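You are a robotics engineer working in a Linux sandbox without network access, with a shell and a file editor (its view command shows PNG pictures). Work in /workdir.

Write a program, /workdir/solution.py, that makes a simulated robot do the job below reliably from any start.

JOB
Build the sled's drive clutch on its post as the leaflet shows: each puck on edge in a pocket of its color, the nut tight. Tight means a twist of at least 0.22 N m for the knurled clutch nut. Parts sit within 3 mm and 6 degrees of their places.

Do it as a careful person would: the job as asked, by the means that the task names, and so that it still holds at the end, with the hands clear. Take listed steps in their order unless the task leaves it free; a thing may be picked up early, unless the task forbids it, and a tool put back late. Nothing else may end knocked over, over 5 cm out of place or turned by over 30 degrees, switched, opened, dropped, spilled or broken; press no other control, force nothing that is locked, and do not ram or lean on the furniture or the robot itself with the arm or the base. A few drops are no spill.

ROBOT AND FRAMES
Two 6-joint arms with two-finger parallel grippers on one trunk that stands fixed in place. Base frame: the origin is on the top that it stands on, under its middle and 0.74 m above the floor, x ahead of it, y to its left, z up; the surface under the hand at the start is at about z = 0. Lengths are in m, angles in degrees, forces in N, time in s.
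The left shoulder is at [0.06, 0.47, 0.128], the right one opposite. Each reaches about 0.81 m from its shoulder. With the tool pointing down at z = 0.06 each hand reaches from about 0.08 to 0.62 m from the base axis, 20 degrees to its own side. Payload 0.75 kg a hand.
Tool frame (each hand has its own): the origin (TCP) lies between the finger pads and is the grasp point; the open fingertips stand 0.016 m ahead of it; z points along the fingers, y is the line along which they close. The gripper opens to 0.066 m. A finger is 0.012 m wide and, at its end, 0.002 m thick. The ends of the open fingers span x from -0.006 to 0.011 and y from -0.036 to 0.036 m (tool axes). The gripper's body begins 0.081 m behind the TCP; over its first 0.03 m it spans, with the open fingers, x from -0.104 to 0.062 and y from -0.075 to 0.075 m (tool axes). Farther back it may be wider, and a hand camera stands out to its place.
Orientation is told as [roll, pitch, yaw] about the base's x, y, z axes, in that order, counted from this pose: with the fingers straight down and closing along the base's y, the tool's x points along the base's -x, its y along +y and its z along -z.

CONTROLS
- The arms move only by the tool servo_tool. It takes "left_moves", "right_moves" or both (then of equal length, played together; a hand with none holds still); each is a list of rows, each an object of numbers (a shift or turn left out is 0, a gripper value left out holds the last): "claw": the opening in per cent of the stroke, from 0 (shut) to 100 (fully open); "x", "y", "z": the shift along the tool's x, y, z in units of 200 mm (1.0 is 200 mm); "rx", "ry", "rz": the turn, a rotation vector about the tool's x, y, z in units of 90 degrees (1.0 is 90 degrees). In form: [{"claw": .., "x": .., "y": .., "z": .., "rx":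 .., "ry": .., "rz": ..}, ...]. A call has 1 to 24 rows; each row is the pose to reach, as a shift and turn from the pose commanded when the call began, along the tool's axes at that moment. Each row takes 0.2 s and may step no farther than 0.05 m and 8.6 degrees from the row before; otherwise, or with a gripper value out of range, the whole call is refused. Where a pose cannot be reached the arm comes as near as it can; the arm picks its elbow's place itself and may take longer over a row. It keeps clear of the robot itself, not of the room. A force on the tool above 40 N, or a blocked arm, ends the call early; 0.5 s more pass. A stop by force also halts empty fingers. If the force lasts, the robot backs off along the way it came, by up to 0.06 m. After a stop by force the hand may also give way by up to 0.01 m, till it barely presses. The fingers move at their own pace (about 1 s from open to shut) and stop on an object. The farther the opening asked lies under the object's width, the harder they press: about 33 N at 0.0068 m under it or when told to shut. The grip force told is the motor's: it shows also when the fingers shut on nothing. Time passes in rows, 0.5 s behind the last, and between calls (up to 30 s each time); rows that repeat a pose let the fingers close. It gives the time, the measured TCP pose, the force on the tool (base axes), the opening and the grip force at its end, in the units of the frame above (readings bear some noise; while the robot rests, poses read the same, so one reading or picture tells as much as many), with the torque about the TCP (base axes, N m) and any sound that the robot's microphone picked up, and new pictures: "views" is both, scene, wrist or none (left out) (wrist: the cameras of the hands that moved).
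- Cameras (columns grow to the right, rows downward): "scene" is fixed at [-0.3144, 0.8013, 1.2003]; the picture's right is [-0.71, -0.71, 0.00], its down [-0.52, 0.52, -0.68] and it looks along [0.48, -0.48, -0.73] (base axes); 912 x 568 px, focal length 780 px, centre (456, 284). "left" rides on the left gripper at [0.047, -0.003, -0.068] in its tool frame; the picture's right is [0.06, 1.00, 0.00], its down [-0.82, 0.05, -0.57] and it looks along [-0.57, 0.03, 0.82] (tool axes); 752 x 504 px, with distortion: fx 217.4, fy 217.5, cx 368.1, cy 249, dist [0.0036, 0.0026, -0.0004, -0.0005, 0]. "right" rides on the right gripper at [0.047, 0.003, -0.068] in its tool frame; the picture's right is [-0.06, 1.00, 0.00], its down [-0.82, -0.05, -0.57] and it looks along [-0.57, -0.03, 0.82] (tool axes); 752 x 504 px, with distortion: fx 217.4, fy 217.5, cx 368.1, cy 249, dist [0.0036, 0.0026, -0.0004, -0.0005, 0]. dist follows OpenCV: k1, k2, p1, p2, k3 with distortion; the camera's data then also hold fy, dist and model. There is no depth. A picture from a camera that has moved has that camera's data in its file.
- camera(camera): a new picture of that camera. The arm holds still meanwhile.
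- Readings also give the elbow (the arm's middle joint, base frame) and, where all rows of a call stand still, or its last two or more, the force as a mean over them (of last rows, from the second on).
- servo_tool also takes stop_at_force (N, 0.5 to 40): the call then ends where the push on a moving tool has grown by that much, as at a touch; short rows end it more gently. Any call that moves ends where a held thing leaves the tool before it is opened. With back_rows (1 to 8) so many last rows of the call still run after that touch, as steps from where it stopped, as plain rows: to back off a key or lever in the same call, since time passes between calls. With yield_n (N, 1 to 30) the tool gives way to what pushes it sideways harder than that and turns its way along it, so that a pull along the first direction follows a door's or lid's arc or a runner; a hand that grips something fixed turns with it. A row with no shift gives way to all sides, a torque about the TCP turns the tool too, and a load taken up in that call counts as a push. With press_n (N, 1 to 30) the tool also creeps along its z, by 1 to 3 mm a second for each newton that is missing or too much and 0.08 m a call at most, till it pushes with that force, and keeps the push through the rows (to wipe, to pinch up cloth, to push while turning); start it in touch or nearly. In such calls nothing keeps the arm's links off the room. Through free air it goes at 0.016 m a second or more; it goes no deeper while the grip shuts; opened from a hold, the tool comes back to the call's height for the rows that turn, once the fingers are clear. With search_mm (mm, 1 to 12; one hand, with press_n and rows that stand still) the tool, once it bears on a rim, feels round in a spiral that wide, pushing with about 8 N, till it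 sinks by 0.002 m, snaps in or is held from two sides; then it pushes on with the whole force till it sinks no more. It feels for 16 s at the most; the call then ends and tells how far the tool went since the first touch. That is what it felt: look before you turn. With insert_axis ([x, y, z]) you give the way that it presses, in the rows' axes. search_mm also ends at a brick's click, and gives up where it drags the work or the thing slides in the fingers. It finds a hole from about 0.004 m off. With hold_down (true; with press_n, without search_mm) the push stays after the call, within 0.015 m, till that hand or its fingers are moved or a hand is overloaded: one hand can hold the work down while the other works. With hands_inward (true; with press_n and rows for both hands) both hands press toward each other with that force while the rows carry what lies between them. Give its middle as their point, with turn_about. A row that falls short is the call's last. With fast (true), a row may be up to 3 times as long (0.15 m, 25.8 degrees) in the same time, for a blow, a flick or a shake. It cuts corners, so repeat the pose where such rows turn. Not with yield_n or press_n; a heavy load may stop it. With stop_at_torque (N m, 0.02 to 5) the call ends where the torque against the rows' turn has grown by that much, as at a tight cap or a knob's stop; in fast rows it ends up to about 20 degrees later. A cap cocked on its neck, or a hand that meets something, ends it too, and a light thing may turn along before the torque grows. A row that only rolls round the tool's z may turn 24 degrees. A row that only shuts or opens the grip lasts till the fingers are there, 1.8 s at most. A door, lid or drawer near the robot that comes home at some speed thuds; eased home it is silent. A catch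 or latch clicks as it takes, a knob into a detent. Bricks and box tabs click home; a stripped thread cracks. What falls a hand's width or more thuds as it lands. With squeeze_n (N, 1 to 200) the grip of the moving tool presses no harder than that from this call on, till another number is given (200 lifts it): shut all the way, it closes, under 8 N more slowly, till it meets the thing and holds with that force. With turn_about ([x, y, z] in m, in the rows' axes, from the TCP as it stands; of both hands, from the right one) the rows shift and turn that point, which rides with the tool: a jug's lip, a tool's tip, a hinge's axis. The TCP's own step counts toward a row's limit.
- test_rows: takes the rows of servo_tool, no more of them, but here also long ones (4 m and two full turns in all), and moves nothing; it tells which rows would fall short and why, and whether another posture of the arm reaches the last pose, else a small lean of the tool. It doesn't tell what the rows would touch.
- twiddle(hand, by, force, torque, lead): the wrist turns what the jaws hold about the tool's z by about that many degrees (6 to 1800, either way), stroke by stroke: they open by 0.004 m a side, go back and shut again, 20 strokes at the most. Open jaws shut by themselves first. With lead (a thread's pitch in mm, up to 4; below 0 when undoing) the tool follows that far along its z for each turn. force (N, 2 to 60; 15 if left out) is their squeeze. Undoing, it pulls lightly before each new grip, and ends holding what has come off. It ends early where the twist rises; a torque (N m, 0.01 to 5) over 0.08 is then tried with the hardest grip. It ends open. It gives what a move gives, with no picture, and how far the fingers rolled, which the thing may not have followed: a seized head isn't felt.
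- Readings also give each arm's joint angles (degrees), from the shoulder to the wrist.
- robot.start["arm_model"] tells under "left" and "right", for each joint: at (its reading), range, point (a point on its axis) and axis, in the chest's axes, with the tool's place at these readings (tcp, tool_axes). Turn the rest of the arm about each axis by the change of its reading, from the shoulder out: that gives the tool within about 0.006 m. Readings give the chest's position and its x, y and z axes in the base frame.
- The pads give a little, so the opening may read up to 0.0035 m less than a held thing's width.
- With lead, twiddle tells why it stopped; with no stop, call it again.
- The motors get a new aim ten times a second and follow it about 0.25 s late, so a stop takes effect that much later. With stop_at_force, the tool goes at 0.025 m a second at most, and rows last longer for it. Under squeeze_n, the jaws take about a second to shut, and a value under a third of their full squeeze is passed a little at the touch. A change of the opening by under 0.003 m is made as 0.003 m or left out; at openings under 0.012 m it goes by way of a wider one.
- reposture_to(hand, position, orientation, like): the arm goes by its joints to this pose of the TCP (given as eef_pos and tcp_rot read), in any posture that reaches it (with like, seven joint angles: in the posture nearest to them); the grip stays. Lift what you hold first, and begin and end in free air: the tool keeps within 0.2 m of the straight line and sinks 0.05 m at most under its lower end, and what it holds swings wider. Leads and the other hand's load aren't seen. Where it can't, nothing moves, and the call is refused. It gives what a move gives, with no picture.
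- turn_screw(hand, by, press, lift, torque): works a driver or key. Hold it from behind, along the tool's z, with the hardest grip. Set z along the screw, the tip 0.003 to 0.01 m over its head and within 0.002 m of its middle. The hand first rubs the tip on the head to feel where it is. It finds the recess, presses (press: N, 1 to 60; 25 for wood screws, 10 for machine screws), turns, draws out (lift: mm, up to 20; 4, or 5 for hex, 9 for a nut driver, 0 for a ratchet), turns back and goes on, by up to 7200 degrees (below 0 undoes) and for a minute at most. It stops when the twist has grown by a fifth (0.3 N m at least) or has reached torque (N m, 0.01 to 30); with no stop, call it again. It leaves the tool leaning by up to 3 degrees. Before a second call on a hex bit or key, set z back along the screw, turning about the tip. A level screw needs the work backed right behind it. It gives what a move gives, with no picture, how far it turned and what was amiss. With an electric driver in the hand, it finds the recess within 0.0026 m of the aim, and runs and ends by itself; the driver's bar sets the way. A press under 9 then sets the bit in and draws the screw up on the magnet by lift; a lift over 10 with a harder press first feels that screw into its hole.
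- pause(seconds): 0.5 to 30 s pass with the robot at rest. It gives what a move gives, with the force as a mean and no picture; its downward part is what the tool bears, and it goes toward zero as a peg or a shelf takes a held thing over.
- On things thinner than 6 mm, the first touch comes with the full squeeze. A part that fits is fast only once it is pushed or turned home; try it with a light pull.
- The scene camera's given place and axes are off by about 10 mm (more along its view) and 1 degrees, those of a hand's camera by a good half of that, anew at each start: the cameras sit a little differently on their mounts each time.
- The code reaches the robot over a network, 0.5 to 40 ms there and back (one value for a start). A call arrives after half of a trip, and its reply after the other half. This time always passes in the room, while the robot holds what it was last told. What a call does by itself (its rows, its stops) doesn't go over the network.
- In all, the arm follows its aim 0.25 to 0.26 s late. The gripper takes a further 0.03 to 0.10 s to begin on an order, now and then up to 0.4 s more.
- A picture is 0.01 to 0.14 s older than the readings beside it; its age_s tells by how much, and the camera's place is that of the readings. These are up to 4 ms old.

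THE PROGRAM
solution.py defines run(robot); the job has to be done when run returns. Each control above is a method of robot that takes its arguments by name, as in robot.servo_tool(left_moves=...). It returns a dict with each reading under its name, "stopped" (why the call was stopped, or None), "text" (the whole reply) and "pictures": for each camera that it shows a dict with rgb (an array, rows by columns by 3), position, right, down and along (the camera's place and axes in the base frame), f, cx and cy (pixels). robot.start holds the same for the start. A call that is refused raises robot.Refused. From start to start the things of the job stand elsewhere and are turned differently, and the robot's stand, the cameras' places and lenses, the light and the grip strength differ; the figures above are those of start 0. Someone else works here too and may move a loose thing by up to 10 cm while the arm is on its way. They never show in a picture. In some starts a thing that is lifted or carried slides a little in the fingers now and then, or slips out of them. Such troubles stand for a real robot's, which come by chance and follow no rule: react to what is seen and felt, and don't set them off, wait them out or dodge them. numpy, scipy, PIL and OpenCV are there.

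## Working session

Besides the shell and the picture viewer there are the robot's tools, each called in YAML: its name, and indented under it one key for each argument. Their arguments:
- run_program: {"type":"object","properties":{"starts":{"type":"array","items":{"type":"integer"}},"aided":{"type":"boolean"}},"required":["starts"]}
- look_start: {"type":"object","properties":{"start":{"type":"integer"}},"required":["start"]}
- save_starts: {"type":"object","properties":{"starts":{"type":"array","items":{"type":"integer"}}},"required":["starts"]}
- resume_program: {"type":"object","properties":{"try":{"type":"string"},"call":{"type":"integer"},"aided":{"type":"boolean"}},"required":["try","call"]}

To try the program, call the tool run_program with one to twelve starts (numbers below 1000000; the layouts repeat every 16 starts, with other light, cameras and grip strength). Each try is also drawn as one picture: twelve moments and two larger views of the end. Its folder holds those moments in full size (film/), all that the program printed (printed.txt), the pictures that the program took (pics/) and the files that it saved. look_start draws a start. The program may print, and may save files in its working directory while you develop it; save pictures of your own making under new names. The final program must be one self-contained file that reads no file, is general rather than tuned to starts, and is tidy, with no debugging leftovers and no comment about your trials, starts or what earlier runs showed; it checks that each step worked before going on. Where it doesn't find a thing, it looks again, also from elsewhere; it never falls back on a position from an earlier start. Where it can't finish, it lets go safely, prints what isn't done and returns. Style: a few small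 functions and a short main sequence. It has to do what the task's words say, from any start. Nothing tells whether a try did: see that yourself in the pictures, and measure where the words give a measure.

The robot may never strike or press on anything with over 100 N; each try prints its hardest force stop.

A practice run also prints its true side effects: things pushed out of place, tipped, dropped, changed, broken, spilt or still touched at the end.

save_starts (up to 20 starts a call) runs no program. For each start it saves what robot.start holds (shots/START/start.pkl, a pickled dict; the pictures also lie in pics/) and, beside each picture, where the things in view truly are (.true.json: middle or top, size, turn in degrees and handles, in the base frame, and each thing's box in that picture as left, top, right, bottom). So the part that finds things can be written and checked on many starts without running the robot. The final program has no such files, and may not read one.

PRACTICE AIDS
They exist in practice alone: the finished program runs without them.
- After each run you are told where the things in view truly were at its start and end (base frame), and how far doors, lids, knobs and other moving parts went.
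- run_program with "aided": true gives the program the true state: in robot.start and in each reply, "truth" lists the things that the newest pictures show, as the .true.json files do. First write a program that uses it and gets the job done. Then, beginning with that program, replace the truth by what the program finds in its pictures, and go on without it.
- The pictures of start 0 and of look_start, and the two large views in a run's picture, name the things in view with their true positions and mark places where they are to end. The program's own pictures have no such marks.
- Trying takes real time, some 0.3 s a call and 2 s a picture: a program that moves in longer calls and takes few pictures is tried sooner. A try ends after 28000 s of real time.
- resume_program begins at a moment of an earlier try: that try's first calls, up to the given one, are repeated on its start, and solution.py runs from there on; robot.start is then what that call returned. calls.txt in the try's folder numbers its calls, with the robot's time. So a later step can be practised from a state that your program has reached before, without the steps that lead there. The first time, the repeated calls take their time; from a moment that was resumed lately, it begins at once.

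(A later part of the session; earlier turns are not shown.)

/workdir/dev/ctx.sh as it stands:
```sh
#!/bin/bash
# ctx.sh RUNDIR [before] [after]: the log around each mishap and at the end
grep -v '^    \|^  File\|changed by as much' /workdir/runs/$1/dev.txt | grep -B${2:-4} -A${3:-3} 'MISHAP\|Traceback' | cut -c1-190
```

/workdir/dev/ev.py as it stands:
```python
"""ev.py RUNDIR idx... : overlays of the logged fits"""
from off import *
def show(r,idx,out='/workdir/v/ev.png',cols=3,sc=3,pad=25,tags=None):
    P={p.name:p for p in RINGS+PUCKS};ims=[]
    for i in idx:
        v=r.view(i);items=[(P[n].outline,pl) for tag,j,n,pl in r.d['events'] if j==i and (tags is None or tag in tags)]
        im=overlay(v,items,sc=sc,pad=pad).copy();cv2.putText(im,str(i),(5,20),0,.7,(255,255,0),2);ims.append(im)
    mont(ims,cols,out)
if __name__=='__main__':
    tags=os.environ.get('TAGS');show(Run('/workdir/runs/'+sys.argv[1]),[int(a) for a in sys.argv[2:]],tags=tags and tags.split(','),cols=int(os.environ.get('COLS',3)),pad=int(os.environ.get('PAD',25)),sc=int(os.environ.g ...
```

run_program:
  starts: [8,9,10,11,12,13,14,15,17,21]
  aided: true

```text
start 8: the program ran to its end; ended at 1271 s after 562 calls; force stops 4, the hardest at 51 N; side effects: clutch post is still touched; picture: runs/019_start8/film.png
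truly, at the start (base frame, m): bronze bushing middle [0.201, 0.129, 0.011], turned 5.0 degrees; white thrust washer middle [0.514, 0.055, 0.016], turned -86.0 degrees; sliding sheave middle [0.356, 0.458, 0.026], turned 4.0 degrees; black spring seat middle [0.515, -0.03, 0.016], turned -90.0 degrees; black spring seat middle [0.515, -0.105, 0.016], turned -90.0 degrees; yellow clutch spring middle [0.24, 0.247, 0.012], turned -73.0 degrees; red clutch puck middle [0.305, 0.045, 0.019], turned -180.0 degrees; blue clutch puck middle [0.305, -0.051, 0.019], turned -180.0 degrees; red clutch puck middle [0.305, -0.003, 0.019], turned -180.0 degrees; blue clutch puck middle [0.305, -0.147, 0.019], turned -180.0 degrees; red clutch puck middle [0.305, -0.099, 0.019], turned -180.0 degrees; blue clutch puck middle [0.305, -0.195, 0.019], turned -180.0 degrees; stepped steel collar middle [0.42, 0.037, 0.009], turned -2.0 degrees; clutch cover middle [0.536, 0.567, 0.008], turned 97.0 degrees; steel clutch washer middle [0.515, -0.175, 0.016], turned -90.0 degrees; knurled clutch nut middle [0.137, 0.07, 0.008], turned -105.0 degrees
truly, at the end (base frame, m): bronze bushing middle [0.35, 0.181, 0.047], turned 32.0 degrees; sliding sheave middle [0.35, 0.18, 0.088], turned -36.0 degrees; clutch cover middle [0.35, 0.181, 0.125], turned 41.0 degrees; steel clutch washer middle [0.35, 0.18, 0.135], turned -42.0 degrees; knurled clutch nut middle [0.048, 0.045, 0.019], turned 38.0 degrees; wheel middle [0.35, -0.68, 0.17], turned -90.0 degrees; clutch leaflet middle [0.664, 0.15, 0.133], turned -90.0 degrees; wheel middle [0.35, -0.68, 0.104], turned -90.0 degrees; cracked wheel middle [0.45, -0.42, 0.022], turned -90.0 degrees; wheel middle [0.35, -0.68, 0.038], turned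 -90.0 degrees
Mishap: the left arm was stopped in row 5 (left hand): the held thing left the tool
Mishap: the left arm was stopped in row 5 (left hand): the held thing left the tool
Mishap: the nut isn't between the fingers
Mishap: the left arm was stopped in row 5 (left hand): the force on the tool passed its limit at 51 N (the readings are from after the stop)
Mishap: the left arm was stopped in row 4 (left hand): the force on the tool passed its limit at 49 N (the readings are from after the stop)
Mishap: the left arm was stopped in row 4 (left hand): the force on the tool passed its limit at 46 N (the readings are from after the stop)
Mishap: the left arm was stopped in row 4 (left hand): the force on the tool passed its limit at 48 N (the readings are from after the stop)
Trouble('a step went wrong again and again')
cpu 73 calls 562 time 1270 checkpoint ['nut over']

start 9: the program ran to its end; ended at 240 s after 100 calls; force stops 5, the hardest at 52 N; side effects: none; picture: runs/019_start9/film.png
truly, at the start (base frame, m): bronze bushing middle [0.151, 0.024, 0.011], turned 161.0 degrees; white thrust washer middle [0.415, -0.055, 0.016], turned -90.0 degrees; sliding sheave middle [0.096, 0.246, 0.026], turned -4.0 degrees; black spring seat middle [0.416, -0.123, 0.016], turned -89.0 degrees; black spring seat middle [0.415, -0.205, 0.016], turned -90.0 degrees; yellow clutch spring middle [0.143, 0.113, 0.012], turned 101.0 degrees; red clutch puck middle [0.205, -0.055, 0.019], turned -180.0 degrees; blue clutch puck middle [0.205, -0.151, 0.019], turned -180.0 degrees; red clutch puck middle [0.205, -0.103, 0.019], turned -180.0 degrees; blue clutch puck middle [0.205, -0.247, 0.019], turned -180.0 degrees; red clutch puck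 middle [0.205, -0.199, 0.019], turned -180.0 degrees; blue clutch puck middle [0.205, -0.295, 0.019], turned -180.0 degrees; stepped steel collar middle [0.505, -0.194, 0.009], turned -74.0 degrees; clutch cover middle [0.346, 0.467, 0.008], turned 169.0 degrees; steel clutch washer middle [0.415, -0.275, 0.016], turned -90.0 degrees; knurled clutch nut middle [0.276, -0.361, 0.008], turned 104.0 degrees
truly, at the end (base frame, m): bronze bushing middle [0.25, 0.08, 0.047], turned -156.0 degrees; white thrust washer middle [0.227, -0.323, 0.009], turned -17.0 degrees; sliding sheave middle [0.096, 0.246, 0.026], turned -4.0 degrees; black spring seat middle [0.416, -0.123, 0.016], turned -89.0 degrees; black spring seat middle [0.415, -0.205, 0.016], turned -90.0 degrees; yellow clutch spring middle [0.143, 0.113, 0.012], turned 101.0 degrees; red clutch puck middle [0.205, -0.055, 0.019], turned -180.0 degrees; blue clutch puck middle [0.205, -0.151, 0.019], turned -180.0 degrees; red clutch puck middle [0.205, -0.103, 0.019], turned -180.0 degrees; blue clutch puck middle [0.205, -0.247, 0.019], turned -180.0 degrees; red clutch puck middle [0.205, -0.199, 0.019], turned -180.0 degrees; blue clutch puck middle [0.205, -0.295, 0.019], turned -180.0 degrees; stepped steel collar middle [0.505, -0.194, 0.009], turned -74.0 degrees; clutch cover middle [0.346, 0.467, 0.008], turned 169.0 degrees; steel clutch washer middle [0.415, -0.275, 0.016], turned -90.0 degrees; knurled clutch nut middle [0.276, -0.361, 0.008], turned 104.0 degrees
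Mishap: the left arm was stopped in row 8 (left hand): the held thing left the tool
Mishap: the left arm was stopped in row 6 (left hand): the force on the tool passed its limit at 52 N (the readings are from after the stop)
Mishap: the left arm was stopped in row 6 (left hand): the force on the tool passed its limit at 52 N (the readings are from after the stop)
Mishap: the left arm was stopped in row 6 (left hand): the force on the tool passed its limit at 51 N (the readings are from after the stop)
Mishap: the left arm was stopped in row 5 (left hand): the force on the tool passed its limit at 49 N (the readings are from after the stop)
Mishap: the left arm was stopped in row 6 (left hand): the force on the tool passed its limit at 49 N (the readings are from after the stop)
Trouble('a step went wrong again and again')
cpu 48 calls 100 time 240 checkpoint [1]

start 10: the program ran to its end; ended at 1622 s after 735 calls; force stops 0; side effects: none; picture: runs/019_start10/film.png
truly, at the start (base frame, m): bronze bushing middle [0.198, 0.333, 0.011], turned -23.0 degrees; white thrust washer middle [0.465, 0.045, 0.016], turned -90.0 degrees; sliding sheave middle [0.305, 0.494, 0.026], turned -166.0 degrees; black spring seat middle [0.465, -0.03, 0.016], turned -90.0 degrees; black spring seat middle [0.465, -0.105, 0.016], turned -90.0 degrees; yellow clutch spring middle [0.267, 0.343, 0.012], turned -87.0 degrees; red clutch puck middle [0.255, 0.045, 0.019], turned -180.0 degrees; blue clutch puck middle [0.255, -0.051, 0.019], turned -180.0 degrees; red clutch puck middle [0.255, -0.003, 0.019], turned -180.0 degrees; blue clutch puck middle [0.255, -0.147, 0.019], turned -180.0 degrees; red clutch puck middle [0.255, -0.099, 0.019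], turned -180.0 degrees; blue clutch puck middle [0.255, -0.195, 0.019], turned -180.0 degrees; stepped steel collar middle [0.164, 0.236, 0.009], turned -19.0 degrees; clutch cover middle [0.535, 0.545, 0.008], turned -180.0 degrees; steel clutch washer middle [0.465, -0.175, 0.016], turned -90.0 degrees; knurled clutch nut middle [0.439, 0.327, 0.008], turned 165.0 degrees
truly, at the end (base frame, m): sliding sheave middle [0.301, 0.18, 0.088], turned 126.0 degrees; clutch cover middle [0.3, 0.18, 0.124], turned 98.0 degrees; steel clutch washer middle [0.3, 0.18, 0.134], turned -113.0 degrees; knurled clutch nut middle [0.3, 0.18, 0.144], turned -166.0 degrees; wheel middle [0.3, -0.68, 0.17], turned -90.0 degrees; cracked wheel middle [0.4, -0.42, 0.022], turned -90.0 degrees; wheel middle [0.3, -0.68, 0.104], turned -90.0 degrees; wheel middle [0.3, -0.68, 0.038], turned -90.0 degrees; axle leaflet middle [0.614, -0.51, 0.133], turned -90.0 degrees
Mishap: the white thrust washer has shifted in the fingers
Mishap: the right arm was stopped in row 12 (right hand): the held thing left the tool
Mishap: the red puck doesn't go into its pocket
Mishap: the red puck doesn't go into its pocket
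Mishap: the clutch nut isn't where it was
cpu 77 calls 735 time 1622 checkpoint ['nut over']

start 11: the program ran to its end; ended at 1728 s after 769 calls; force stops 0; side effects: none; picture: runs/019_start11/film.png
truly, at the start (base frame, m): bronze bushing middle [0.314, 0.055, 0.011], turned 85.0 degrees; white thrust washer middle [0.415, -0.005, 0.016], turned -90.0 degrees; sliding sheave middle [0.198, 0.291, 0.026], turned 1.0 degrees; black spring seat middle [0.419, -0.071, 0.016], turned -87.0 degrees; black spring seat middle [0.415, -0.155, 0.016], turned -90.0 degrees; yellow clutch spring middle [0.392, 0.163, 0.012], turned -136.0 degrees; red clutch puck middle [0.205, -0.005, 0.019], turned -180.0 degrees; blue clutch puck middle [0.205, -0.101, 0.019], turned -180.0 degrees; red clutch puck middle [0.205, -0.053, 0.019], turned -180.0 degrees; blue clutch puck middle [0.205, -0.197, 0.019], turned -180.0 degrees; red clutch puck middle [0.205, -0.149, 0.019], turned -180.0 degrees; blue clutch puck middle [0.205, -0.245, 0.019], turned -180.0 degrees; stepped steel collar middle [0.132, 0.052, 0.009], turned -121.0 degrees; clutch cover middle [0.373, 0.503, 0.008], turned 116.0 degrees; steel clutch washer middle [0.415, -0.225, 0.016], turned -90.0 degrees; knurled clutch nut middle [0.317, -0.25, 0.008], turned 126.0 degrees
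truly, at the end (base frame, m): sliding sheave middle [0.25, 0.13, 0.088], turned -7.0 degrees; clutch cover middle [0.249, 0.13, 0.125], turned 49.0 degrees; steel clutch washer middle [0.25, 0.13, 0.135], turned -135.0 degrees; knurled clutch nut middle [0.25, 0.13, 0.145], turned -114.0 degrees; cracked wheel middle [0.35, -0.47, 0.022], turned -90.0 degrees; clutch leaflet middle [0.564, 0.1, 0.133], turned -90.0 degrees; wheel middle [0.25, -0.73, 0.17], turned -90.0 degrees; axle spacer middle [0.25, -0.73, 0.137], turned -90.0 degrees; wheel middle [0.25, -0.73, 0.104], turned -90.0 degrees; axle spacer middle [0.25, -0.73, 0.071], turned -90.0 degrees; axle leaflet middle [0.564, -0.56, 0.133], turned -90.0 degrees; wheel middle [0.25, -0.73, 0.038], turned -90.0 degrees
Mishap: the black spring seat isn't where it was
Mishap: the red puck doesn't go into its pocket
Trouble("the nut isn't down and tight")
cpu 82 calls 769 time 1728 checkpoint ['nut over']

start 12: the program ran to its end; ended at 1978 s after 856 calls; force stops 0; side effects: none; picture: runs/019_start12/film.png
truly, at the start (base frame, m): bronze bushing middle [0.398, 0.18, 0.011], turned 49.0 degrees; white thrust washer middle [0.515, -0.055, 0.016], turned -90.0 degrees; sliding sheave middle [0.243, 0.301, 0.026], turned -69.0 degrees; black spring seat middle [0.515, -0.13, 0.016], turned -90.0 degrees; black spring seat middle [0.515, -0.205, 0.016], turned -90.0 degrees; yellow clutch spring middle [0.5, 0.143, 0.012], turned -11.0 degrees; red clutch puck middle [0.305, -0.055, 0.019], turned -180.0 degrees; blue clutch puck middle [0.305, -0.151, 0.019], turned -180.0 degrees; red clutch puck middle [0.305, -0.103, 0.019], turned -180.0 degrees; blue clutch puck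 middle [0.305, -0.247, 0.019], turned -180.0 degrees; red clutch puck middle [0.305, -0.199, 0.019], turned -180.0 degrees; blue clutch puck middle [0.305, -0.295, 0.019], turned -180.0 degrees; stepped steel collar middle [0.678, -0.33, 0.009], turned -5.0 degrees; clutch cover middle [0.584, 0.466, 0.008], turned -146.0 degrees; steel clutch washer middle [0.515, -0.275, 0.016], turned -90.0 degrees; knurled clutch nut middle [0.445, -0.035, 0.008], turned -87.0 degrees
truly, at the end (base frame, m): sliding sheave middle [0.35, 0.08, 0.088], turned -89.0 degrees; clutch cover middle [0.35, 0.079, 0.125], turned 161.0 degrees; steel clutch washer middle [0.35, 0.08, 0.135], turned -129.0 degrees; knurled clutch nut middle [0.35, 0.08, 0.147], turned 116.0 degrees; clutch leaflet middle [0.667, 0.036, 0.133], turned -90.0 degrees; cracked wheel middle [0.45, -0.52, 0.022], turned -90.0 degrees; wheel middle [0.35, -0.78, 0.17], turned -90.0 degrees; wheel middle [0.35, -0.78, 0.104], turned -90.0 degrees
Mishap: the sliding sheave has shifted in the fingers
Mishap: the red puck doesn't go into its pocket
Trouble("the nut isn't down and tight")
cpu 82 calls 856 time 1978 checkpoint ['nut over']

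start 13: the program ran to its end; ended at 447 s after 171 calls; force stops 0; side effects: none; picture: runs/019_start13/film.png
truly, at the start (base frame, m): bronze bushing middle [0.126, 0.075, 0.011], turned -78.0 degrees; white thrust washer middle [0.464, -0.104, 0.016], turned -92.0 degrees; sliding sheave middle [0.133, 0.273, 0.026], turned 66.0 degrees; black spring seat middle [0.465, -0.18, 0.016], turned -90.0 degrees; black spring seat middle [0.465, -0.255, 0.016], turned -90.0 degrees; yellow clutch spring middle [0.404, -0.018, 0.012], turned 116.0 degrees; red clutch puck middle [0.255, -0.105, 0.019], turned -180.0 degrees; blue clutch puck middle [0.255, -0.201, 0.019], turned -180.0 degrees; red clutch puck middle [0.255, -0.153, 0.019], turned -180.0 degrees; blue clutch puck middle [0.255, -0.297, 0.019], turned -180.0 degrees; red clutch puck middle [0.255, -0.249, 0.019], turned -180.0 degrees; blue clutch puck middle [0.255, -0.345, 0.019], turned -180.0 degrees; stepped steel collar middle [0.326, -0.418, 0.009], turned -18.0 degrees; clutch cover middle [0.434, 0.327, 0.008], turned -15.0 degrees; steel clutch washer middle [0.465, -0.325, 0.016], turned -90.0 degrees; knurled clutch nut middle [0.383, -0.219, 0.008], turned -126.0 degrees
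truly, at the end (base frame, m): bronze bushing middle [0.3, 0.03, 0.047], turned -57.0 degrees; white thrust washer middle [0.316, 0.201, 0.022], turned 41.0 degrees; sliding sheave middle [0.133, 0.273, 0.026], turned 66.0 degrees; black spring seat middle [0.465, -0.18, 0.016], turned -90.0 degrees; black spring seat middle [0.465, -0.255, 0.016], turned -90.0 degrees; yellow clutch spring middle [0.404, -0.018, 0.012], turned 116.0 degrees; red clutch puck middle [0.255, -0.105, 0.019], turned -180.0 degrees; blue clutch puck middle [0.255, -0.201, 0.019], turned -180.0 degrees; red clutch puck middle [0.255, -0.153, 0.019], turned -180.0 degrees; blue clutch puck middle [0.255, -0.297, 0.019], turned -180.0 degrees; red clutch puck middle [0.255, -0.249, 0.019], turned -180.0 degrees; blue clutch puck middle [0.255, -0.345, 0.019], turned -180.0 degrees; stepped steel collar middle [0.326, -0.418, 0.009], turned -18.0 degrees; clutch cover middle [0.434, 0.327, 0.008], turned -15.0 degrees; steel clutch washer middle [0.465, -0.325, 0.016], turned -90.0 degrees; knurled clutch nut middle [0.383, -0.219, 0.008], turned -126.0 degrees
Mishap: the white thrust washer has shifted in the fingers
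Mishap: the white thrust washer isn't where it was
Trouble("the white thrust washer can't be found")
cpu 88 calls 171 time 447 checkpoint [1]

start 14: the program ran to its end; ended at 669 s after 260 calls; force stops 0; side effects: clutch sheave is still touched; picture: runs/019_start14/film.png
truly, at the start (base frame, m): bronze bushing middle [0.201, 0.181, 0.011], turned -133.0 degrees; white thrust washer middle [0.514, 0.053, 0.016], turned -88.0 degrees; sliding sheave middle [0.29, 0.498, 0.026], turned 34.0 degrees; black spring seat middle [0.51, -0.028, 0.016], turned -93.0 degrees; black spring seat middle [0.515, -0.105, 0.016], turned -90.0 degrees; yellow clutch spring middle [0.37, 0.287, 0.012], turned -159.0 degrees; red clutch puck middle [0.305, 0.045, 0.019], turned -180.0 degrees; blue clutch puck middle [0.305, -0.051, 0.019], turned -180.0 degrees; red clutch puck middle [0.305, -0.003, 0.019], turned -180.0 degrees; blue clutch puck middle [0.305, -0.147, 0.019], turned -180.0 degrees; red clutch puck middle [0.305, -0.099, 0.019], turned -180.0 degrees; blue clutch puck middle [0.305, -0.195, 0.019], turned -180.0 degrees; stepped steel collar middle [0.487, 0.284, 0.009], turned 116.0 degrees; clutch cover middle [0.532, 0.471, 0.008], turned -176.0 degrees; steel clutch washer middle [0.515, -0.175, 0.016], turned -90.0 degrees; knurled clutch nut middle [0.276, 0.111, 0.008], turned -95.0 degrees
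truly, at the end (base frame, m): bronze bushing middle [0.35, 0.18, 0.047], turned -114.0 degrees; white thrust washer middle [0.35, 0.18, 0.06], turned -71.0 degrees; sliding sheave middle [0.117, 0.007, 0.037], turned -4.0 degrees; black spring seat middle [0.116, 0.007, 0.031], turned -39.0 degrees; yellow clutch spring middle [0.37, 0.287, 0.012], turned -159.0 degrees; red clutch puck middle [0.305, 0.045, 0.019], turned -180.0 degrees; blue clutch puck middle [0.305, -0.051, 0.019], turned -180.0 degrees; red clutch puck middle [0.305, -0.003, 0.019], turned -180.0 degrees; blue clutch puck middle [0.305, -0.147, 0.019], turned -180.0 degrees; red clutch puck middle [0.305, -0.099, 0.019], turned -180.0 degrees; blue clutch puck middle [0.305, -0.195, 0.019], turned -180.0 degrees; stepped steel collar middle [0.487, 0.284, 0.009], turned 116.0 degrees; clutch cover middle [0.532, 0.471, 0.008], turned -176.0 degrees; steel clutch washer middle [0.515, -0.175, 0.016], turned -90.0 degrees; knurled clutch nut middle [0.276, 0.111, 0.008], turned -95.0 degrees; wheel middle [0.35, -0.68, 0.17], turned -90.0 degrees
Mishap: the post doesn't show clearly
Mishap: the black spring seat isn't where it was
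Trouble("the black spring seat can't be found")
cpu 90 calls 260 time 669 checkpoint [3]

start 15: the program ran to its end; ended at 971 s after 429 calls; force stops 1, the hardest at 54 N; side effects: none; picture: runs/019_start15/film.png
truly, at the start (base frame, m): bronze bushing middle [0.402, 0.093, 0.011], turned -67.0 degrees; white thrust washer middle [0.515, 0.045, 0.016], turned -90.0 degrees; sliding sheave middle [0.256, 0.43, 0.026], turned -85.0 degrees; black spring seat middle [0.515, -0.03, 0.016], turned -90.0 degrees; black spring seat middle [0.515, -0.105, 0.016], turned -90.0 degrees; yellow clutch spring middle [0.511, 0.16, 0.012], turned 26.0 degrees; red clutch puck middle [0.305, 0.045, 0.019], turned -180.0 degrees; blue clutch puck middle [0.305, -0.051, 0.019], turned -180.0 degrees; red clutch puck middle [0.305, -0.003, 0.019], turned -180.0 degrees; blue clutch puck middle [0.305, -0.147, 0.019], turned -180.0 degrees; red clutch puck middle [0.305, -0.099, 0.019], turned -180.0 degrees; blue clutch puck middle [0.305, -0.195, 0.019], turned -180.0 degrees; stepped steel collar middle [0.391, -0.005, 0.009], turned 54.0 degrees; clutch cover middle [0.595, 0.542, 0.008], turned -148.0 degrees; steel clutch washer middle [0.515, -0.175, 0.016], turned -90.0 degrees; knurled clutch nut middle [0.223, -0.013, 0.008], turned -136.0 degrees
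truly, at the end (base frame, m): sliding sheave middle [0.35, 0.18, 0.088], turned -120.0 degrees; black spring seat middle [0.35, 0.181, 0.082], turned -11.0 degrees; black spring seat middle [0.35, 0.179, 0.11], turned -16.0 degrees; yellow clutch spring middle [0.35, 0.18, 0.096], turned 24.0 degrees; red clutch puck middle [0.39, 0.159, 0.094], turned 151.0 degrees; blue clutch puck middle [0.39, 0.203, 0.094], turned 30.0 degrees; red clutch puck middle [0.35, 0.227, 0.094], turned 100.0 degrees; blue clutch puck middle [0.31, 0.203, 0.094], turned 151.0 degrees; red clutch puck middle [0.31, 0.157, 0.094], turned -150.0 degrees; blue clutch puck middle [0.308, -0.216, 0.017], turned -135.0 degrees; stepped steel collar middle [0.391, -0.005, 0.009], turned 54.0 degrees; clutch cover middle [0.595, 0.542, 0.008], turned -148.0 degrees; steel clutch washer middle [0.515, -0.175, 0.016], turned -90.0 degrees; knurled clutch nut middle [0.223, -0.013, 0.008], turned -136.0 degrees; cracked wheel middle [0.45, -0.42, 0.022], turned -90.0 degrees
Mishap: the blue puck isn't between the fingers
Mishap: the right arm was stopped in row 4 (right hand): the force on the tool passed its limit at 54 N (the readings are from after the stop)
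Mishap: the blue puck isn't between the fingers
Mishap: the blue puck isn't between the fingers
Mishap: the blue puck isn't between the fingers
Mishap: the blue puck isn't between the fingers
Trouble('a step went wrong again and again')
cpu 70 calls 429 time 971 checkpoint [11]

start 17: the program ran to its end; ended at 1177 s after 499 calls; force stops 0; side effects: none; picture: runs/019_start17/film.png
truly, at the start (base frame, m): bronze bushing middle [0.141, 0.101, 0.011], turned -106.0 degrees; white thrust washer middle [0.465, -0.055, 0.016], turned -90.0 degrees; sliding sheave middle [0.205, 0.331, 0.026], turned 66.0 degrees; black spring seat middle [0.465, -0.13, 0.016], turned -90.0 degrees; black spring seat middle [0.463, -0.206, 0.016], turned -93.0 degrees; yellow clutch spring middle [0.378, 0.195, 0.012], turned 58.0 degrees; red clutch puck middle [0.255, -0.055, 0.019], turned -180.0 degrees; blue clutch puck middle [0.255, -0.151, 0.019], turned -180.0 degrees; red clutch puck middle [0.255, -0.103, 0.019], turned -180.0 degrees; blue clutch puck middle [0.255, -0.247, 0.019], turned -180.0 degrees; red clutch puck middle [0.255, -0.199, 0.019], turned -180.0 degrees; blue clutch puck middle [0.255, -0.295, 0.019], turned -180.0 degrees; stepped steel collar middle [0.159, -0.233, 0.009], turned 9.0 degrees; clutch cover middle [0.553, 0.423, 0.008], turned 63.0 degrees; steel clutch washer middle [0.466, -0.28, 0.016], turned -90.0 degrees; knurled clutch nut middle [0.326, -0.017, 0.008], turned 42.0 degrees
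truly, at the end (base frame, m): 
Mishap: the sliding sheave has shifted in the fingers
Mishap: the red puck isn't between the fingers
Mishap: the red puck isn't between the fingers
Mishap: the red puck isn't between the fingers
Mishap: the red puck isn't between the fingers
Mishap: the red puck isn't between the fingers
Mishap: the red puck isn't between the fingers
Trouble('a step went wrong again and again')
cpu 76 calls 499 time 1177 checkpoint [10]

start 21: the program ran to its end; ended at 616 s after 278 calls; force stops 0; side effects: none; picture: runs/019_start21/film.png
truly, at the start (base frame, m): bronze bushing middle [0.155, 0.193, 0.011], turned -44.0 degrees; white thrust washer middle [0.465, 0.095, 0.016], turned -90.0 degrees; sliding sheave middle [0.358, 0.525, 0.026], turned -68.0 degrees; black spring seat middle [0.465, 0.02, 0.016], turned -90.0 degrees; black spring seat middle [0.462, -0.058, 0.016], turned -91.0 degrees; yellow clutch spring middle [0.439, 0.226, 0.012], turned 127.0 degrees; red clutch puck middle [0.255, 0.095, 0.019], turned -180.0 degrees; blue clutch puck middle [0.255, -0.001, 0.019], turned -180.0 degrees; red clutch puck middle [0.255, 0.047, 0.019], turned -180.0 degrees; blue clutch puck middle [0.255, -0.097, 0.019], turned -180.0 degrees; red clutch puck middle [0.255, -0.049, 0.019], turned -180.0 degrees; blue clutch puck middle [0.255, -0.145, 0.019], turned -180.0 degrees; stepped steel collar middle [0.152, 0.098, 0.009], turned -87.0 degrees; clutch cover middle [0.56, 0.556, 0.008], turned -96.0 degrees; steel clutch washer middle [0.465, -0.125, 0.016], turned -90.0 degrees; knurled clutch nut middle [0.263, -0.219, 0.008], turned 129.0 degrees
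truly, at the end (base frame, m): sliding sheave middle [0.299, 0.23, 0.088], turned -127.0 degrees; black spring seat middle [0.3, 0.23, 0.082], turned -179.0 degrees; black spring seat middle [0.3, 0.23, 0.11], turned -173.0 degrees; yellow clutch spring middle [0.3, 0.23, 0.096], turned -139.0 degrees; red clutch puck middle [0.102, 0.018, 0.014], turned -64.0 degrees; blue clutch puck middle [0.343, 0.248, 0.094], turned 30.0 degrees; red clutch puck middle [0.336, 0.202, 0.094], turned 157.0 degrees; blue clutch puck middle [0.255, -0.097, 0.019], turned -180.0 degrees; red clutch puck middle [0.255, -0.049, 0.019], turned -180.0 degrees; blue clutch puck middle [0.255, -0.145, 0.019], turned -180.0 degrees; stepped steel collar middle [0.152, 0.098, 0.009], turned -87.0 degrees; clutch cover middle [0.56, 0.556, 0.008], turned -96.0 degrees; steel clutch washer middle [0.465, -0.125, 0.016], turned -90.0 degrees; knurled clutch nut middle [0.263, -0.219, 0.008], turned 129.0 degrees; wheel middle [0.3, -0.63, 0.17], turned -90.0 degrees; axle spacer middle [0.3, -0.63, 0.137], turned -90.0 degrees
Mishap: the black spring seat has shifted in the fingers
Trouble("the blue puck isn't in its pocket")
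cpu 59 calls 278 time 616 checkpoint [7]
```

```bash
cd /workdir; for s in 8 9; do echo "== $s"; dev/ctx.sh 019_start$s 5 1 | cut -c1-230 | head -50; done
```

```text
== 8
  seated #75 blue puck [ 1.1 -0.8  0.2] [ 1.2 -0.2] m0.62 TRUE [397 175] z94 tilt90
  checkpoint ===== 12 call 385 t 901
  seen #76 stepped collar [422.8  30.5  -0.8] m0.65 TRUE [420  37] z0 tilt0
  gripped left [-0.3  0.   8.5] open 32.8 tipz 7.7 lean 0 F33
   !! 393 servo_tool stopped in row 5 (left hand): the held thing left the tool; the commanded pose is now the measured one []
  MISHAP 393 the left arm was stopped in row 5 (left hand): the held thing left the tool
  seen #78 stepped collar [422.9  30.5  -0.7] m0.65 TRUE [421  37] z0 tilt0
--
  checkpoint ===== 15 call 487 t 1121
  seen #94 clutch nut [138.1  66.4   1.3] m0.51 TRUE [137  70] z0 tilt0
  gripped left [0.2 0.  6.1] open 37.1 tipz 7.5 lean 0 F32
  checkpoint ===== nut call 494 t 1136
   !! 495 servo_tool stopped in row 5 (left hand): the held thing left the tool; the commanded pose is now the measured one []
  MISHAP 495 the left arm was stopped in row 5 (left hand): the held thing left the tool
  seen #96 clutch nut [191.3  64.5  -4.3] m0.51 TRUE [190  70] z0 tilt180
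--
  checkpoint ===== nut over call 517 t 1183
  low [-0.1  0.2] z146.1 tilt [-0.   0.2] [-0.5  0.2 -0.5]
  stroke 0.06 -0.01 0.00 0.00 0.00 -0.02 -0.04 -0.02 0.04 0.05 -0.04 roll 159 drift [0.3 0.1] tipz 153.2 (-4.0, 0.135, 138)
  stroke 0.02 0.14 roll -95 drift [-8.  -0.1] tipz 150.2 (-47.0, 0.136, 126)
   !! 554 servo_tool None ['heard: thud']
  MISHAP 554 the nut isn't between the fingers
   !! 556 servo_tool stopped in row 5 (left hand): the force on the tool passed its limit at 51 N (the readings are from after the  []
  MISHAP 556 the left arm was stopped in row 5 (left hand): the force on the tool passed its limit at 51 N (the readings are from after the stop)
   !! 557 reposture_to None []
   !! 558 servo_tool stopped in row 4 (left hand): the force on the tool passed its limit at 49 N (the readings are from after the  []
  MISHAP 558 the left arm was stopped in row 4 (left hand): the force on the tool passed its limit at 49 N (the readings are from after the stop)
   !! 559 reposture_to None []
   !! 560 servo_tool stopped in row 4 (left hand): the force on the tool passed its limit at 46 N (the readings are from after the  []
  MISHAP 560 the left arm was stopped in row 4 (left hand): the force on the tool passed its limit at 46 N (the readings are from after the stop)
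   !! 561 reposture_to None []
   !! 562 servo_tool stopped in row 4 (left hand): the force on the tool passed its limit at 48 N (the readings are from after the  []
  MISHAP 562 the left arm was stopped in row 4 (left hand): the force on the tool passed its limit at 48 N (the readings are from after the stop)
Traceback (most recent call last):
<run_path>.Trouble: a step went wrong again and again
== 9
  gripped left [-0.1  0.  -0.9] open 42.6 tipz -0.0 lean 0 F31
  held #24 shift [-0.2  0.1  0.4] turn [ 0.3 -1.6 -0. ] m0.67 open 42.6
  stack #24 [257.3  82.6  -0.5] tilt [0.1 0. ] yaw -0.0 m0.65
  sighted [ 15. -27.] z153.9 tilt [-0.2  1. ] TRUE [ 15. -27.] z152 tilt1
   !! 90 servo_tool stopped in row 8 (left hand): the held thing left the tool; the commanded pose is now the measured one ['heard: thud']
  MISHAP 90 the left arm was stopped in row 8 (left hand): the held thing left the tool
   !! 92 servo_tool stopped in row 6 (left hand): the force on the tool passed its limit at 52 N (the readings are from after the  []
  MISHAP 92 the left arm was stopped in row 6 (left hand): the force on the tool passed its limit at 52 N (the readings are from after the stop)
   !! 93 reposture_to None []
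   !! 94 servo_tool stopped in row 6 (left hand): the force on the tool passed its limit at 52 N (the readings are from after the  []
  MISHAP 94 the left arm was stopped in row 6 (left hand): the force on the tool passed its limit at 52 N (the readings are from after the stop)
   !! 95 reposture_to None []
   !! 96 servo_tool stopped in row 6 (left hand): the force on the tool passed its limit at 51 N (the readings are from after the  []
  MISHAP 96 the left arm was stopped in row 6 (left hand): the force on the tool passed its limit at 51 N (the readings are from after the stop)
   !! 97 reposture_to None []
   !! 98 servo_tool stopped in row 5 (left hand): the force on the tool passed its limit at 49 N (the readings are from after the  []
  MISHAP 98 the left arm was stopped in row 5 (left hand): the force on the tool passed its limit at 49 N (the readings are from after the stop)
   !! 99 reposture_to None []
   !! 100 servo_tool stopped in row 6 (left hand): the force on the tool passed its limit at 49 N (the readings are from after the  []
  MISHAP 100 the left arm was stopped in row 6 (left hand): the force on the tool passed its limit at 49 N (the readings are from after the stop)
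Traceback (most recent call last):
<run_path>.Trouble: a step went wrong again and again
```

```bash
cd /workdir/dev; cat > calls.py <<'EOF'
"""calls.py RUNDIR a b: the calls a..b in short"""
import pickle,sys,numpy as np
np.set_printoptions(precision=1,suppress=True,linewidth=220)
d=pickle.load(open(f'/workdir/runs/{sys.argv[1]}/log.pkl','rb'))
for i in range(int(sys.argv[2]),int(sys.argv[3])+1):
    n,kw,r=d['log'][i-1];side='right' if 'right_moves' in kw or kw.get('hand')=='right' or kw.get('camera')=='right' else 'left'
    rows=kw.get(side+'_moves');last=rows and np.array([rows[-1][k] for k in ('x','y','z','rx','ry','rz')])*[200,200,200,90,90,90]
    print(i,n[:5],side[0],'n%d'%len(rows) if rows else '',last if rows else '',rows[-1].get('claw','') if rows else '','->',np.array(r[side+'_eef_pos'])*1000,np.array(r[side+'_tcp_rot']),'F',np.array(r[side+'_contact_force']),'o%.1f'%(r[side+'_opening']*1000),np.array(r[side+'_joint angles']).round() if len(sys.argv)>4 else '','STOP' if r['stopped'] else '')
EOF
python3 calls.py 019_start9 88 96 j; python3 calls.py 019_start8 552 558 j; grep -h -A1 "nut over" ../runs/019_*/dev.txt ../runs/018_*/dev.txt | grep low
```

```text
552 servo l n14 [-10.6  -6.8   1.1   1.6  -0.6 -60.4]  -> [355.4 183.9 189.8] [ -1.3  -1.9 110.3] F [ 2.1 -1.7  0.6] o58.3 [ 45.  11.   0.  83.  -2.  87. 155.] 
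553 servo l n9 [ 0.8  1.3 28.2 -0.   0.   0.3]  -> [353.9 182.6 162.7] [ -1.3  -1.8 109.7] F [ 0.8 -0.1  1.2] o58.3 [ 45.  12.   0.  88.  -2.  82. 155.] 
554 servo l n6 [ 0. -0.  0.  0.  0.  0.] 0.0 -> [353.9 182.5 162.7] [ -1.3  -1.7 109.7] F [ 3.3 -3.4  0.5] o11.2 [ 45.  12.   0.  88.  -2.  82. 155.] 
555 repos l    -> [353.9 182.5 162.7] [ -1.3  -1.7 109.7] F [ 0.3 -0.1  0. ] o11.2 [ 45.  12.   0.  88.  -2.  82. 155.] 
556 servo l n10 [ -1.   -1.4 -51.2   0.   -0.   -0.3]  -> [354.2 182.2 163.3] [ -0.4  -3.6 109.5] F [-0.7  1.6 -0.4] o11.2 [ 45.  13.   0.  86.  -2.  84. 155.] STOP
557 repos l    -> [354.2 182.2 163.3] [ -0.4  -3.5 109.5] F [-0.8 -0.9  2.2] o11.2 [ 45.  13.   0.  86.  -2.  84. 155.] 
558 servo l n10 [ -2.6  -0.5 -50.8   0.    0.1  -0.3]  -> [354.6 181.9 163.6] [  0.4  -5.3 109.2] F [-0.6  2.4  3. ] o11.2 [ 45.  14.   0.  84.  -2.  87. 155.] STOP
  low [ 0.2 -1.2] z148.7 tilt [-0.5  0.4] [ 0.9 -1.  -0.3]
  low [ 1.8 -0.3] z147.1 tilt [-0.2  0.4] [ 1.1 -0.8 -1.2]
  low [ 0.4 -0.6] z147.8 tilt [-0.1  0.2] [-0.8  1.8 -3.3]
  low [-0.1  0.2] z146.1 tilt [-0.   0.2] [-0.5  0.2 -0.5]
  low [ 0.9 -0.5] z145.6 tilt [-0.1  0.2] [ 2.1 -3.8 -0.3]Traceback (most recent call last):
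  File "/workdir/dev/calls.py", line 8, in <module>
    print(i,n[:5],side[0],'n%d'%len(rows) if rows else '',last if rows else '',rows[-1].get('claw','') if rows else '','->',np.array(r[side+'_eef_pos'])*1000,np.array(r[side+'_tcp_rot']),'F',np.array(r[side+'_contact_force']),'o%.1f'%(r[side+'_opening']*1000),np.array(r[side+'_joint angles']).round() if len(sys.argv)>4 else '','STOP' if r['stopped'] else '')
                                                                                                                                     ~^^^^^^^^^^^^^^^^^
KeyError: 'left_eef_pos'
```

```bash
cd /workdir/dev; sed -i 's/^    rows=kw.get/    if side+"_eef_pos" not in r: print(i,n);continue\n    rows=kw.get/' calls.py; python3 calls.py 019_start9 78 92 j; head -32 ../runs/019_start9/dev.txt | cut -c1-200
```

```text
78 servo l n15 [  5.7 -74.6 157.1   0.5  -0.6  -1.7] 96.96969696969697 -> [ 94.9 -56.9  57. ] [ -2.6   0.5 -73.5] F [-0.7  4.5 -1.8] o65.8 [85. 39.  0. 64.  3. 77. 11.] 
79 camera
80 servo l n8 [-6.6  6.4 29.  -0.2 -0.2 -0.1]  -> [102.8 -61.3  28.3] [ -2.5   0.3 -73.6] F [ 0.   2.8 -0.8] o65.8 [84. 42.  0. 64.  3. 74. 10.] 
81 servo l n12 [-0.7  0.5 12.4 -0.1 -0.1 -0.2]  -> [102.6 -62.3  19.5] [ -2.4   0.2 -73.1] F [-0.2  3.5 -1.6] o65.8 [84. 42.  0. 65.  3. 72. 11.] STOP
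82 servo l n6 [-0.  0.  0.  0. -0. -0.] 0.0 -> [102.6 -62.3  19.7] [ -2.4   0.2 -73.1] F [-1.3  2.8  0.2] o42.6 [84. 42.  0. 65.  3. 72. 11.] 
83 servo l n7 [ -4.4  -2.5 -46.6   0.1  -2.    0.3]  -> [104.3 -66.2  62.3] [ -2.4  -1.4 -73.4] F [ 0.1 -0.5 -0.3] o42.6 [84. 40.  0. 62.  2. 77. 11.] 
84 repos l    -> [105.  -66.1  62.3] [ -2.2  -1.5 -73.4] F [0.  4.2 0.6] o42.6 [84. 40.  0. 62.  2. 77. 11.] 
85 servo l n24 [  64.8  181.9 -139.1   -0.5    0.1  -11.4]  -> [263.8  50.4 180.3] [ -2.1   0.5 -62. ] F [ 3.2 -7.5  2.7] o42.6 [63. 22.  0. 68.  2. 90.  1.] 
86 servo l n1 [-1.5 -1.1  6.3 -0.1  0.8  0. ]  -> [263.7  50.7 180.4] [ -2.1   0.6 -62. ] F [-0.4  1.1 -2.1] o42.6 [63. 22.  0. 68.  2. 90.  1.] 
87 servo l n4 [ 0.3  0.1  6.1  0.2 -0.5 -0. ]  -> [264.8  51.  171.2] [ -2.4   0.5 -62. ] F [ 2.5 -3.6  0.7] o42.6 [63. 22.  0. 70.  2. 88.  1.] 
88 camera
89 servo l n8 [30.4  0.1  0.1 -0.3  1.3 -0.1]  -> [251.3  77.9 188.5] [ -2.   -1.2 -61.5] F [0.8 0.6 5.5] o41.8 [63. 14.  0. 78.  2. 86.  1.] 
90 servo l n11 [ 0.3  0.3 29.8  0.1  1.6  0. ]  -> [247.   78.5 149.6] [ -2.3   2.6 -62.4] F [ 0.1  3.6 -1.5] o15.4 [63. 17.  0. 82.  2. 83.  1.] STOP
91 repos l    -> [247.5  78.9 149.6] [ -2.2   2.6 -62.6] F [ 2.8  3.2 -2.3] o13.9 [63. 17.  0. 82.  2. 84.  0.] 
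92 servo l n12 [  3.9  -2.1 -67.8  -0.1   0.    0.7]  -> [248.9  78.9 149.9] [ -2.    5.9 -62.2] F [-0.8  1.   5.9] o11.3 [63. 20.  0. 78.  2. 88.  1.] STOP
  stack #11 [257.1  82.3   2. ] tilt [-0.1  0.1] yaw -0.0 m0.80
  stack #12 [256.1  83.6  -0.6] tilt [ 0.1 -0. ] yaw 0.0 m0.78
  stack #13 [256.2  82.7   0.7] tilt [0.  0.1] yaw -0.0 m0.72
  stack #14 [257.6  83.    0.7] tilt [-0.   0.2] yaw 0.0 m0.73
  stack #15 [256.7  83.9  -0.4] tilt [-0.1  0.1] yaw 0.0 m0.81
  stack #16 [257.1  82.2  -0.7] tilt [ 0.2 -0. ] yaw 0.0 m0.80
  checkpoint ===== 0 call 39 t 104
  seen #17 bronze bushing [157.4  23.7  -0.6] m0.71 TRUE [151  24] z0 tilt0
  gripped left [-0.2  0.  12.2] open 34.8 tipz 11.6 lean 0 F30
  held #18 shift [ 0.5  0.1 -1.7] turn [-1.2  1.5 -0. ] m0.64 open 34.8
  stack #18 [257.2  82.7  -0.6] tilt [0.1 0.1] yaw 0.0 m0.72
  sighted [ 13.3 -27.2] z161.0 tilt [-0.3 -1.9] TRUE [13. 23.] z159 tilt1
  held #19 shift [0.  0.  0.2] turn [-0.1 -0.2  0. ] m0.66 open 34.8
  stack #19 [257.1  82.2  -0.1] tilt [ 0.1 -0. ] yaw -0.0 m0.76
  sighted [-0.6  0.3] z139.3 tilt [-0.3  0.4] TRUE [0. 0.] z138 tilt1
  settled [-0.2  0. ] z137.0 tilt [-0.   0.2] [ 1.7 -2.8  0.9]
  through [-0.6  0.7] z122.8 tilt [-0.1  0. ] TRUE [0. 1.] z122 tilt1
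  held #20 shift [-0.1 -0.1  0.4] turn [ 1.6  0.4 -0. ] m0.60 open 34.8
  low [-0.2  0.3] z53.4 tilt [ 0.1 -0.1] [ 0.4  0.1 -0.9]
  stack #21 [257.   82.3  -0.5] tilt [ 0.1 -0.1] yaw -0.0 m0.66
  seated #21 bronze bushing [-0.5  0.2  1.9] [-0.4  1.2] m0.79 TRUE [250  80] z36 tilt0
  checkpoint ===== 1 call 60 t 149
  seen #22 white thrust washer [420.3 -55.4  13.5] m0.84 TRUE [415 -55] z14 tilt0
  gripped right [-0.4  0.  -4.1] open 42.9 tipz 9.4 lean 0 F31
   !! 71 servo_tool stopped in row 21 (right hand): the force on the tool changed by as much as was asked; the commanded pose now  []
  aside right [105.2 -55.5   0.1] got [106.2 -56.6  -1.3] [-1.1 -2.3 -0.9]
  seen #23 white thrust washer [110.7 -59.7   0.8] m0.70 TRUE [103 -60] z0 tilt0
   !! 81 servo_tool stopped in row 9 (left hand): the force on the tool changed by as much as was asked; the commanded pose now li []
  gripped left [-0.1  0.  -0.9] open 42.6 tipz -0.0 lean 0 F31
  held #24 shift [-0.2  0.1  0.4] turn [ 0.3 -1.6 -0. ] m0.67 open 42.6
  stack #24 [257.3  82.6  -0.5] tilt [0.1 0. ] yaw -0.0 m0.65
  sighted [ 15. -27.] z153.9 tilt [-0.2  1. ] TRUE [ 15. -27.] z152 tilt1
```

```bash
cd /workdir/dev; python3 - <<'EOF'
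import pickle
d=pickle.load(open('/workdir/runs/019_start9/log.pkl','rb'))
for i in (71,81,90): print(d['log'][i-1][2]['stopped'])
EOF
for s in 11 12; do grep -A25 "nut over" ../runs/019_start$s/dev.txt | grep -v '^    \|File'| cut -c1-170; done
```

```text
stopped in row 21 (right hand): the force on the tool changed by as much as was asked; the commanded pose now lies on the row's line, as far along as the tool got
stopped in row 9 (left hand): the force on the tool changed by as much as was asked; the commanded pose now lies on the row's line, as far along as the tool got
stopped in row 8 (left hand): the held thing left the tool; the commanded pose is now the measured one
  checkpoint ===== nut over call 580 t 1350
  low [ 1.8 -0.3] z147.1 tilt [-0.2  0.4] [ 1.1 -0.8 -1.2]
  stroke 0.06 0.05 0.07 0.05 0.04 0.00 0.09 0.04 0.05 0.00 0.06 roll 159 drift [1.2 0.4] tipz 151.1 (141.0, 0.145, 0)
  stroke 0.10 0.09 0.06 roll -73 drift [-2.6  1.7] tipz 151.0 (52.0, 0.145, 0)
  stroke 0.07 0.09 0.08 roll -73 drift [-3.5  2. ] tipz 147.5 (-38.0, 0.144, 0)
  stroke 0.04 0.05 0.04 0.08 0.01 roll -13 drift [-1.3  2.9] tipz 145.9 (173.0, 0.144, 0)
  stroke 0.03 0.03 0.07 0.05 0.04 roll -13 drift [-0.9  3.1] tipz 141.9 (25.0, 0.143, 0)
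  stroke 0.06 0.03 0.06 0.07 roll -43 drift [-2.3  2.7] tipz 142.3 (-94.0, 0.142, 0)
  stroke 0.05 0.06 0.08 0.08 roll -42 drift [-1.9  2.6] tipz 141.4 (146.0, 0.142, 0)
  stroke 0.03 0.06 0.05 roll -73 drift [-2.5  1.7] tipz 140.8 (57.0, 0.141, 0)
  stroke 0.04 0.04 0.03 0.03 0.05 0.03 0.05 0.03 0.05 0.06 0.04 roll 160 drift [0.7 0.4] tipz 139.3 (95.0, 0.14, 0)
  stroke 0.05 0.03 0.06 roll -73 drift [-2.5  1.7] tipz 141.0 (5.0, 0.139, 0)
  stroke 0.04 0.06 0.11 roll -72 drift [-3.2  2.2] tipz 141.5 (-85.0, 0.139, 0)
  stroke 0.03 0.07 0.07 0.08 roll -43 drift [-2.4  2.9] tipz 139.4 (155.0, 0.138, 0)
  stroke 0.02 0.07 0.06 roll -73 drift [-2.8  1.6] tipz 140.5 (66.0, 0.138, 0)
  stroke 0.07 0.05 0.07 0.03 0.05 0.07 roll 17 drift [-0.4  3. ] tipz 141.1 (-114.0, 0.137, 0)
Traceback (most recent call last):
Traceback (most recent call last):
```

```bash
cd /workdir; for s in 13 14; do echo "== $s"; dev/ctx.sh 019_start$s 9 4 | cut -c1-170 | head -50; done
```

```text
== 13
  seen #22 white thrust washer [ 465.7 -111.6   16.7] m0.73 TRUE [ 464 -104] z14 tilt0
  gripped right [ 1.1  0.  -0.8] open 42.8 tipz 16.6 lean 30 F23
  aside right [119.5  -8.8   2.5] got [121.4  -4.7   3.1] [1.1 0.1 0. ]
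  seen #23 white thrust washer [119.2  -9.3   1. ] m0.77 TRUE [118  -6] z0 tilt0
  gripped left [0.1 0.  1.9] open 42.2 tipz 2.9 lean 1 F22
  held #24 shift [-0.6  0.  -1.1] turn [ 0.2 -1.   0. ] m0.66 open 42.2
  stack #24 [300.9  26.7  -1.3] tilt [-0.1  0.2] yaw 0.0 m0.55
  sighted [ 14.4 -27.5] z149.5 tilt [0.2 0.1] TRUE [ 14. -27.] z147 tilt1
  held #25 shift [-4.3  1.3 -4.6] turn [ 0.5 -6.6 -0. ] m0.23 open 41.8
  MISHAP 93 the white thrust washer has shifted in the fingers
  aside left [314.6 200.4   0.8] got [314.2 201.5  17.4] [-0.6  0.9  3. ]
  seen #26 white thrust washer [333.1 187.2   5.4] m0.22 TRUE [316 201] z-4 tilt90
  MISHAP 105 the white thrust washer isn't where it was
Traceback (most recent call last):
<run_path>.Trouble: the white thrust washer can't be found

== 14
  sighted [ 21.4 -22.2] z153.8 tilt [0.5 0.1] TRUE [ 21. -22.] z153 tilt1
  held #35 shift [-0.  -0.2  0.6] turn [-0.5 -2.3 -0. ] m0.58 open 52.3
  stack #35 [348.  170.8   0.4] tilt [ 0. -0.] yaw -48.1 m0.65
  sighted [-0.6  0.5] z117.9 tilt [-2.1  1.3] TRUE [-1.  1.] z118 tilt1
  settled [ 0.3 -1.2] z118.5 tilt [-0.1  0.3] [ 3.2 -4.1  2.2]
  through [-1.   0.3] z103.8 tilt [0.1 0. ] TRUE [-1. -0.] z102 tilt3
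  held #36 shift [ 0.1  0.  -0.4] turn [-1.2 -0.5 -0.1] m0.45 open 52.3
  low [ 0.2 -0.5] z91.8 tilt [-0. -0.] [ 0.7 -0.1 -0.3]
  stack #37 [344.8 176.1  -1.2] tilt [0. 0.] yaw -45.3 m0.18
  MISHAP 154 the post doesn't show clearly
  seen #38 black spring seat [ 517.1 -109.3   24. ] m0.59 TRUE [ 515 -105] z14 tilt0
  gripped right [ 1.   0.  -0.9] open 52.6 tipz 23.3 lean 10 F32
  aside right [119.   20.7   1. ] got [120.3  21.5   8.7] [0.2 1.8 0. ]
  seen #39 black spring seat [110.8   1.5  16. ] m0.50 TRUE [116  25] z0 tilt1
  seen #40 black spring seat [129.6  -9.1  17.3] m0.28 TRUE [115  27] z0 tilt0
  MISHAP 180 the black spring seat isn't where it was
Traceback (most recent call last):
<run_path>.Trouble: the black spring seat can't be found
```

```bash
cd /workdir/dev; python3 calls.py 019_start14 143 160; PAD=90 SC=2 COLS=2 python3 ev.py 019_start14 36 37 39 40
```

```text
143 servo l n7 [-1.3  0.9  0.3  0.6  2.3  0. ]  -> [356.2 179.4 135.4] [  2.9   3.3 -48.3] F [-1.2  2.1 -1.5] o52.3  
144 servo l n7 [-0.4 -1.2  0.9  0.1  0.2 -0.1]  -> [354.6 176.3 134.1] [  3.    3.5 -47.9] F [-1.6  1.2 -1.7] o52.3  
145 servo l n7 [0.3 0.8 0.2 0.1 0.  0.1]  -> [355.5 179.2 133.7] [  2.7   3.6 -48. ] F [-1.6  1.7 -1.3] o52.3  
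146 servo l n7 [-0.6 -0.8 -0.1 -0.1 -0.   0.1]  -> [355.5 176.5 135.3] [  2.7   3.3 -48.1] F [ 3.2 -4.1  2.2] o52.3  
147 servo l n13 [-0.2 -0.5 13.9 -0.   0.2  0.1]  -> [354.1 177.9 120.6] [  2.7   3.6 -48.2] F [-1.4  1.  -1.2] o52.3  
148 camera
149 servo l n6 [-0.7 -0.7 12.   0.  -0.   0.1]  -> [355.2 177.  108.6] [  2.8   3.6 -48.3] F [ 0.7 -0.1 -0.3] o52.3  
150 servo l n4 [-0.5 -0.2  0.1 -0.   0.  -0. ]  -> [355.2 176.9 108.6] [  2.8   3.5 -48.3] F [ 2.2 -1.1  1.4] o52.3  
151 servo l n6 [ 0. -0.  0. -0.  0.  0.] 100.0 -> [354.9 176.6 108.8] [  2.8   3.5 -48.3] F [ 0.7 -1.1  0.7] o53.0  
152 servo l n13 [  4.4   3.7 -76.6  -0.1  -0.1  -0.7]  -> [355.3 177.3 174.9] [  3.    4.8 -47.9] F [ 1.4 -1.8 -6.3] o53.4  
153 servo l n4 [ 0.6  1.1 -8.1  0.1 -3.6 -0. ] 100.0 -> [355.5 177.5 183.9] [  3.    1.2 -47.6] F [ 3.7 -3.1 -4.8] o53.4  
154 camera
155 repos l    -> [355.5 177.5 183.9] [  3.    1.2 -47.6] F [-0.4  0.8 -6.7] o53.4  
156 servo l n7 [  0.6   1.7 -31.4  -0.    0.   -0.3]  -> [355.2 177.5 213.8] [  3.1   1.5 -47.5] F [ 3.5 -3.  -3.9] o53.4  
157 servo l n20 [257.4  99.4 -72.3  -0.8   1.2 -46.5] 100.0 -> [251.3 432.7 298.4] [ 2.6 -0.8 -1.1] F [ 0.6 -1.  -6.1] o53.4  
158 servo r n24 [-250.2  302.6  117.1   -6.6  -10.1  -68.3] 100.0 -> [ 505.6 -117.1  159.8] [ 0.6 -9.3 68.3] F [11.4  7.9  3.3] o65.9  
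159 servo r n8 [ 11.7  -7.9 117.9  -0.5   0.8   0.5] 100.0 -> [ 513.  -111.5   55.8] [ 0.5 -9.6 68.4] F [-5.2 -3.4 -0.9] o65.9  
160 camera
```

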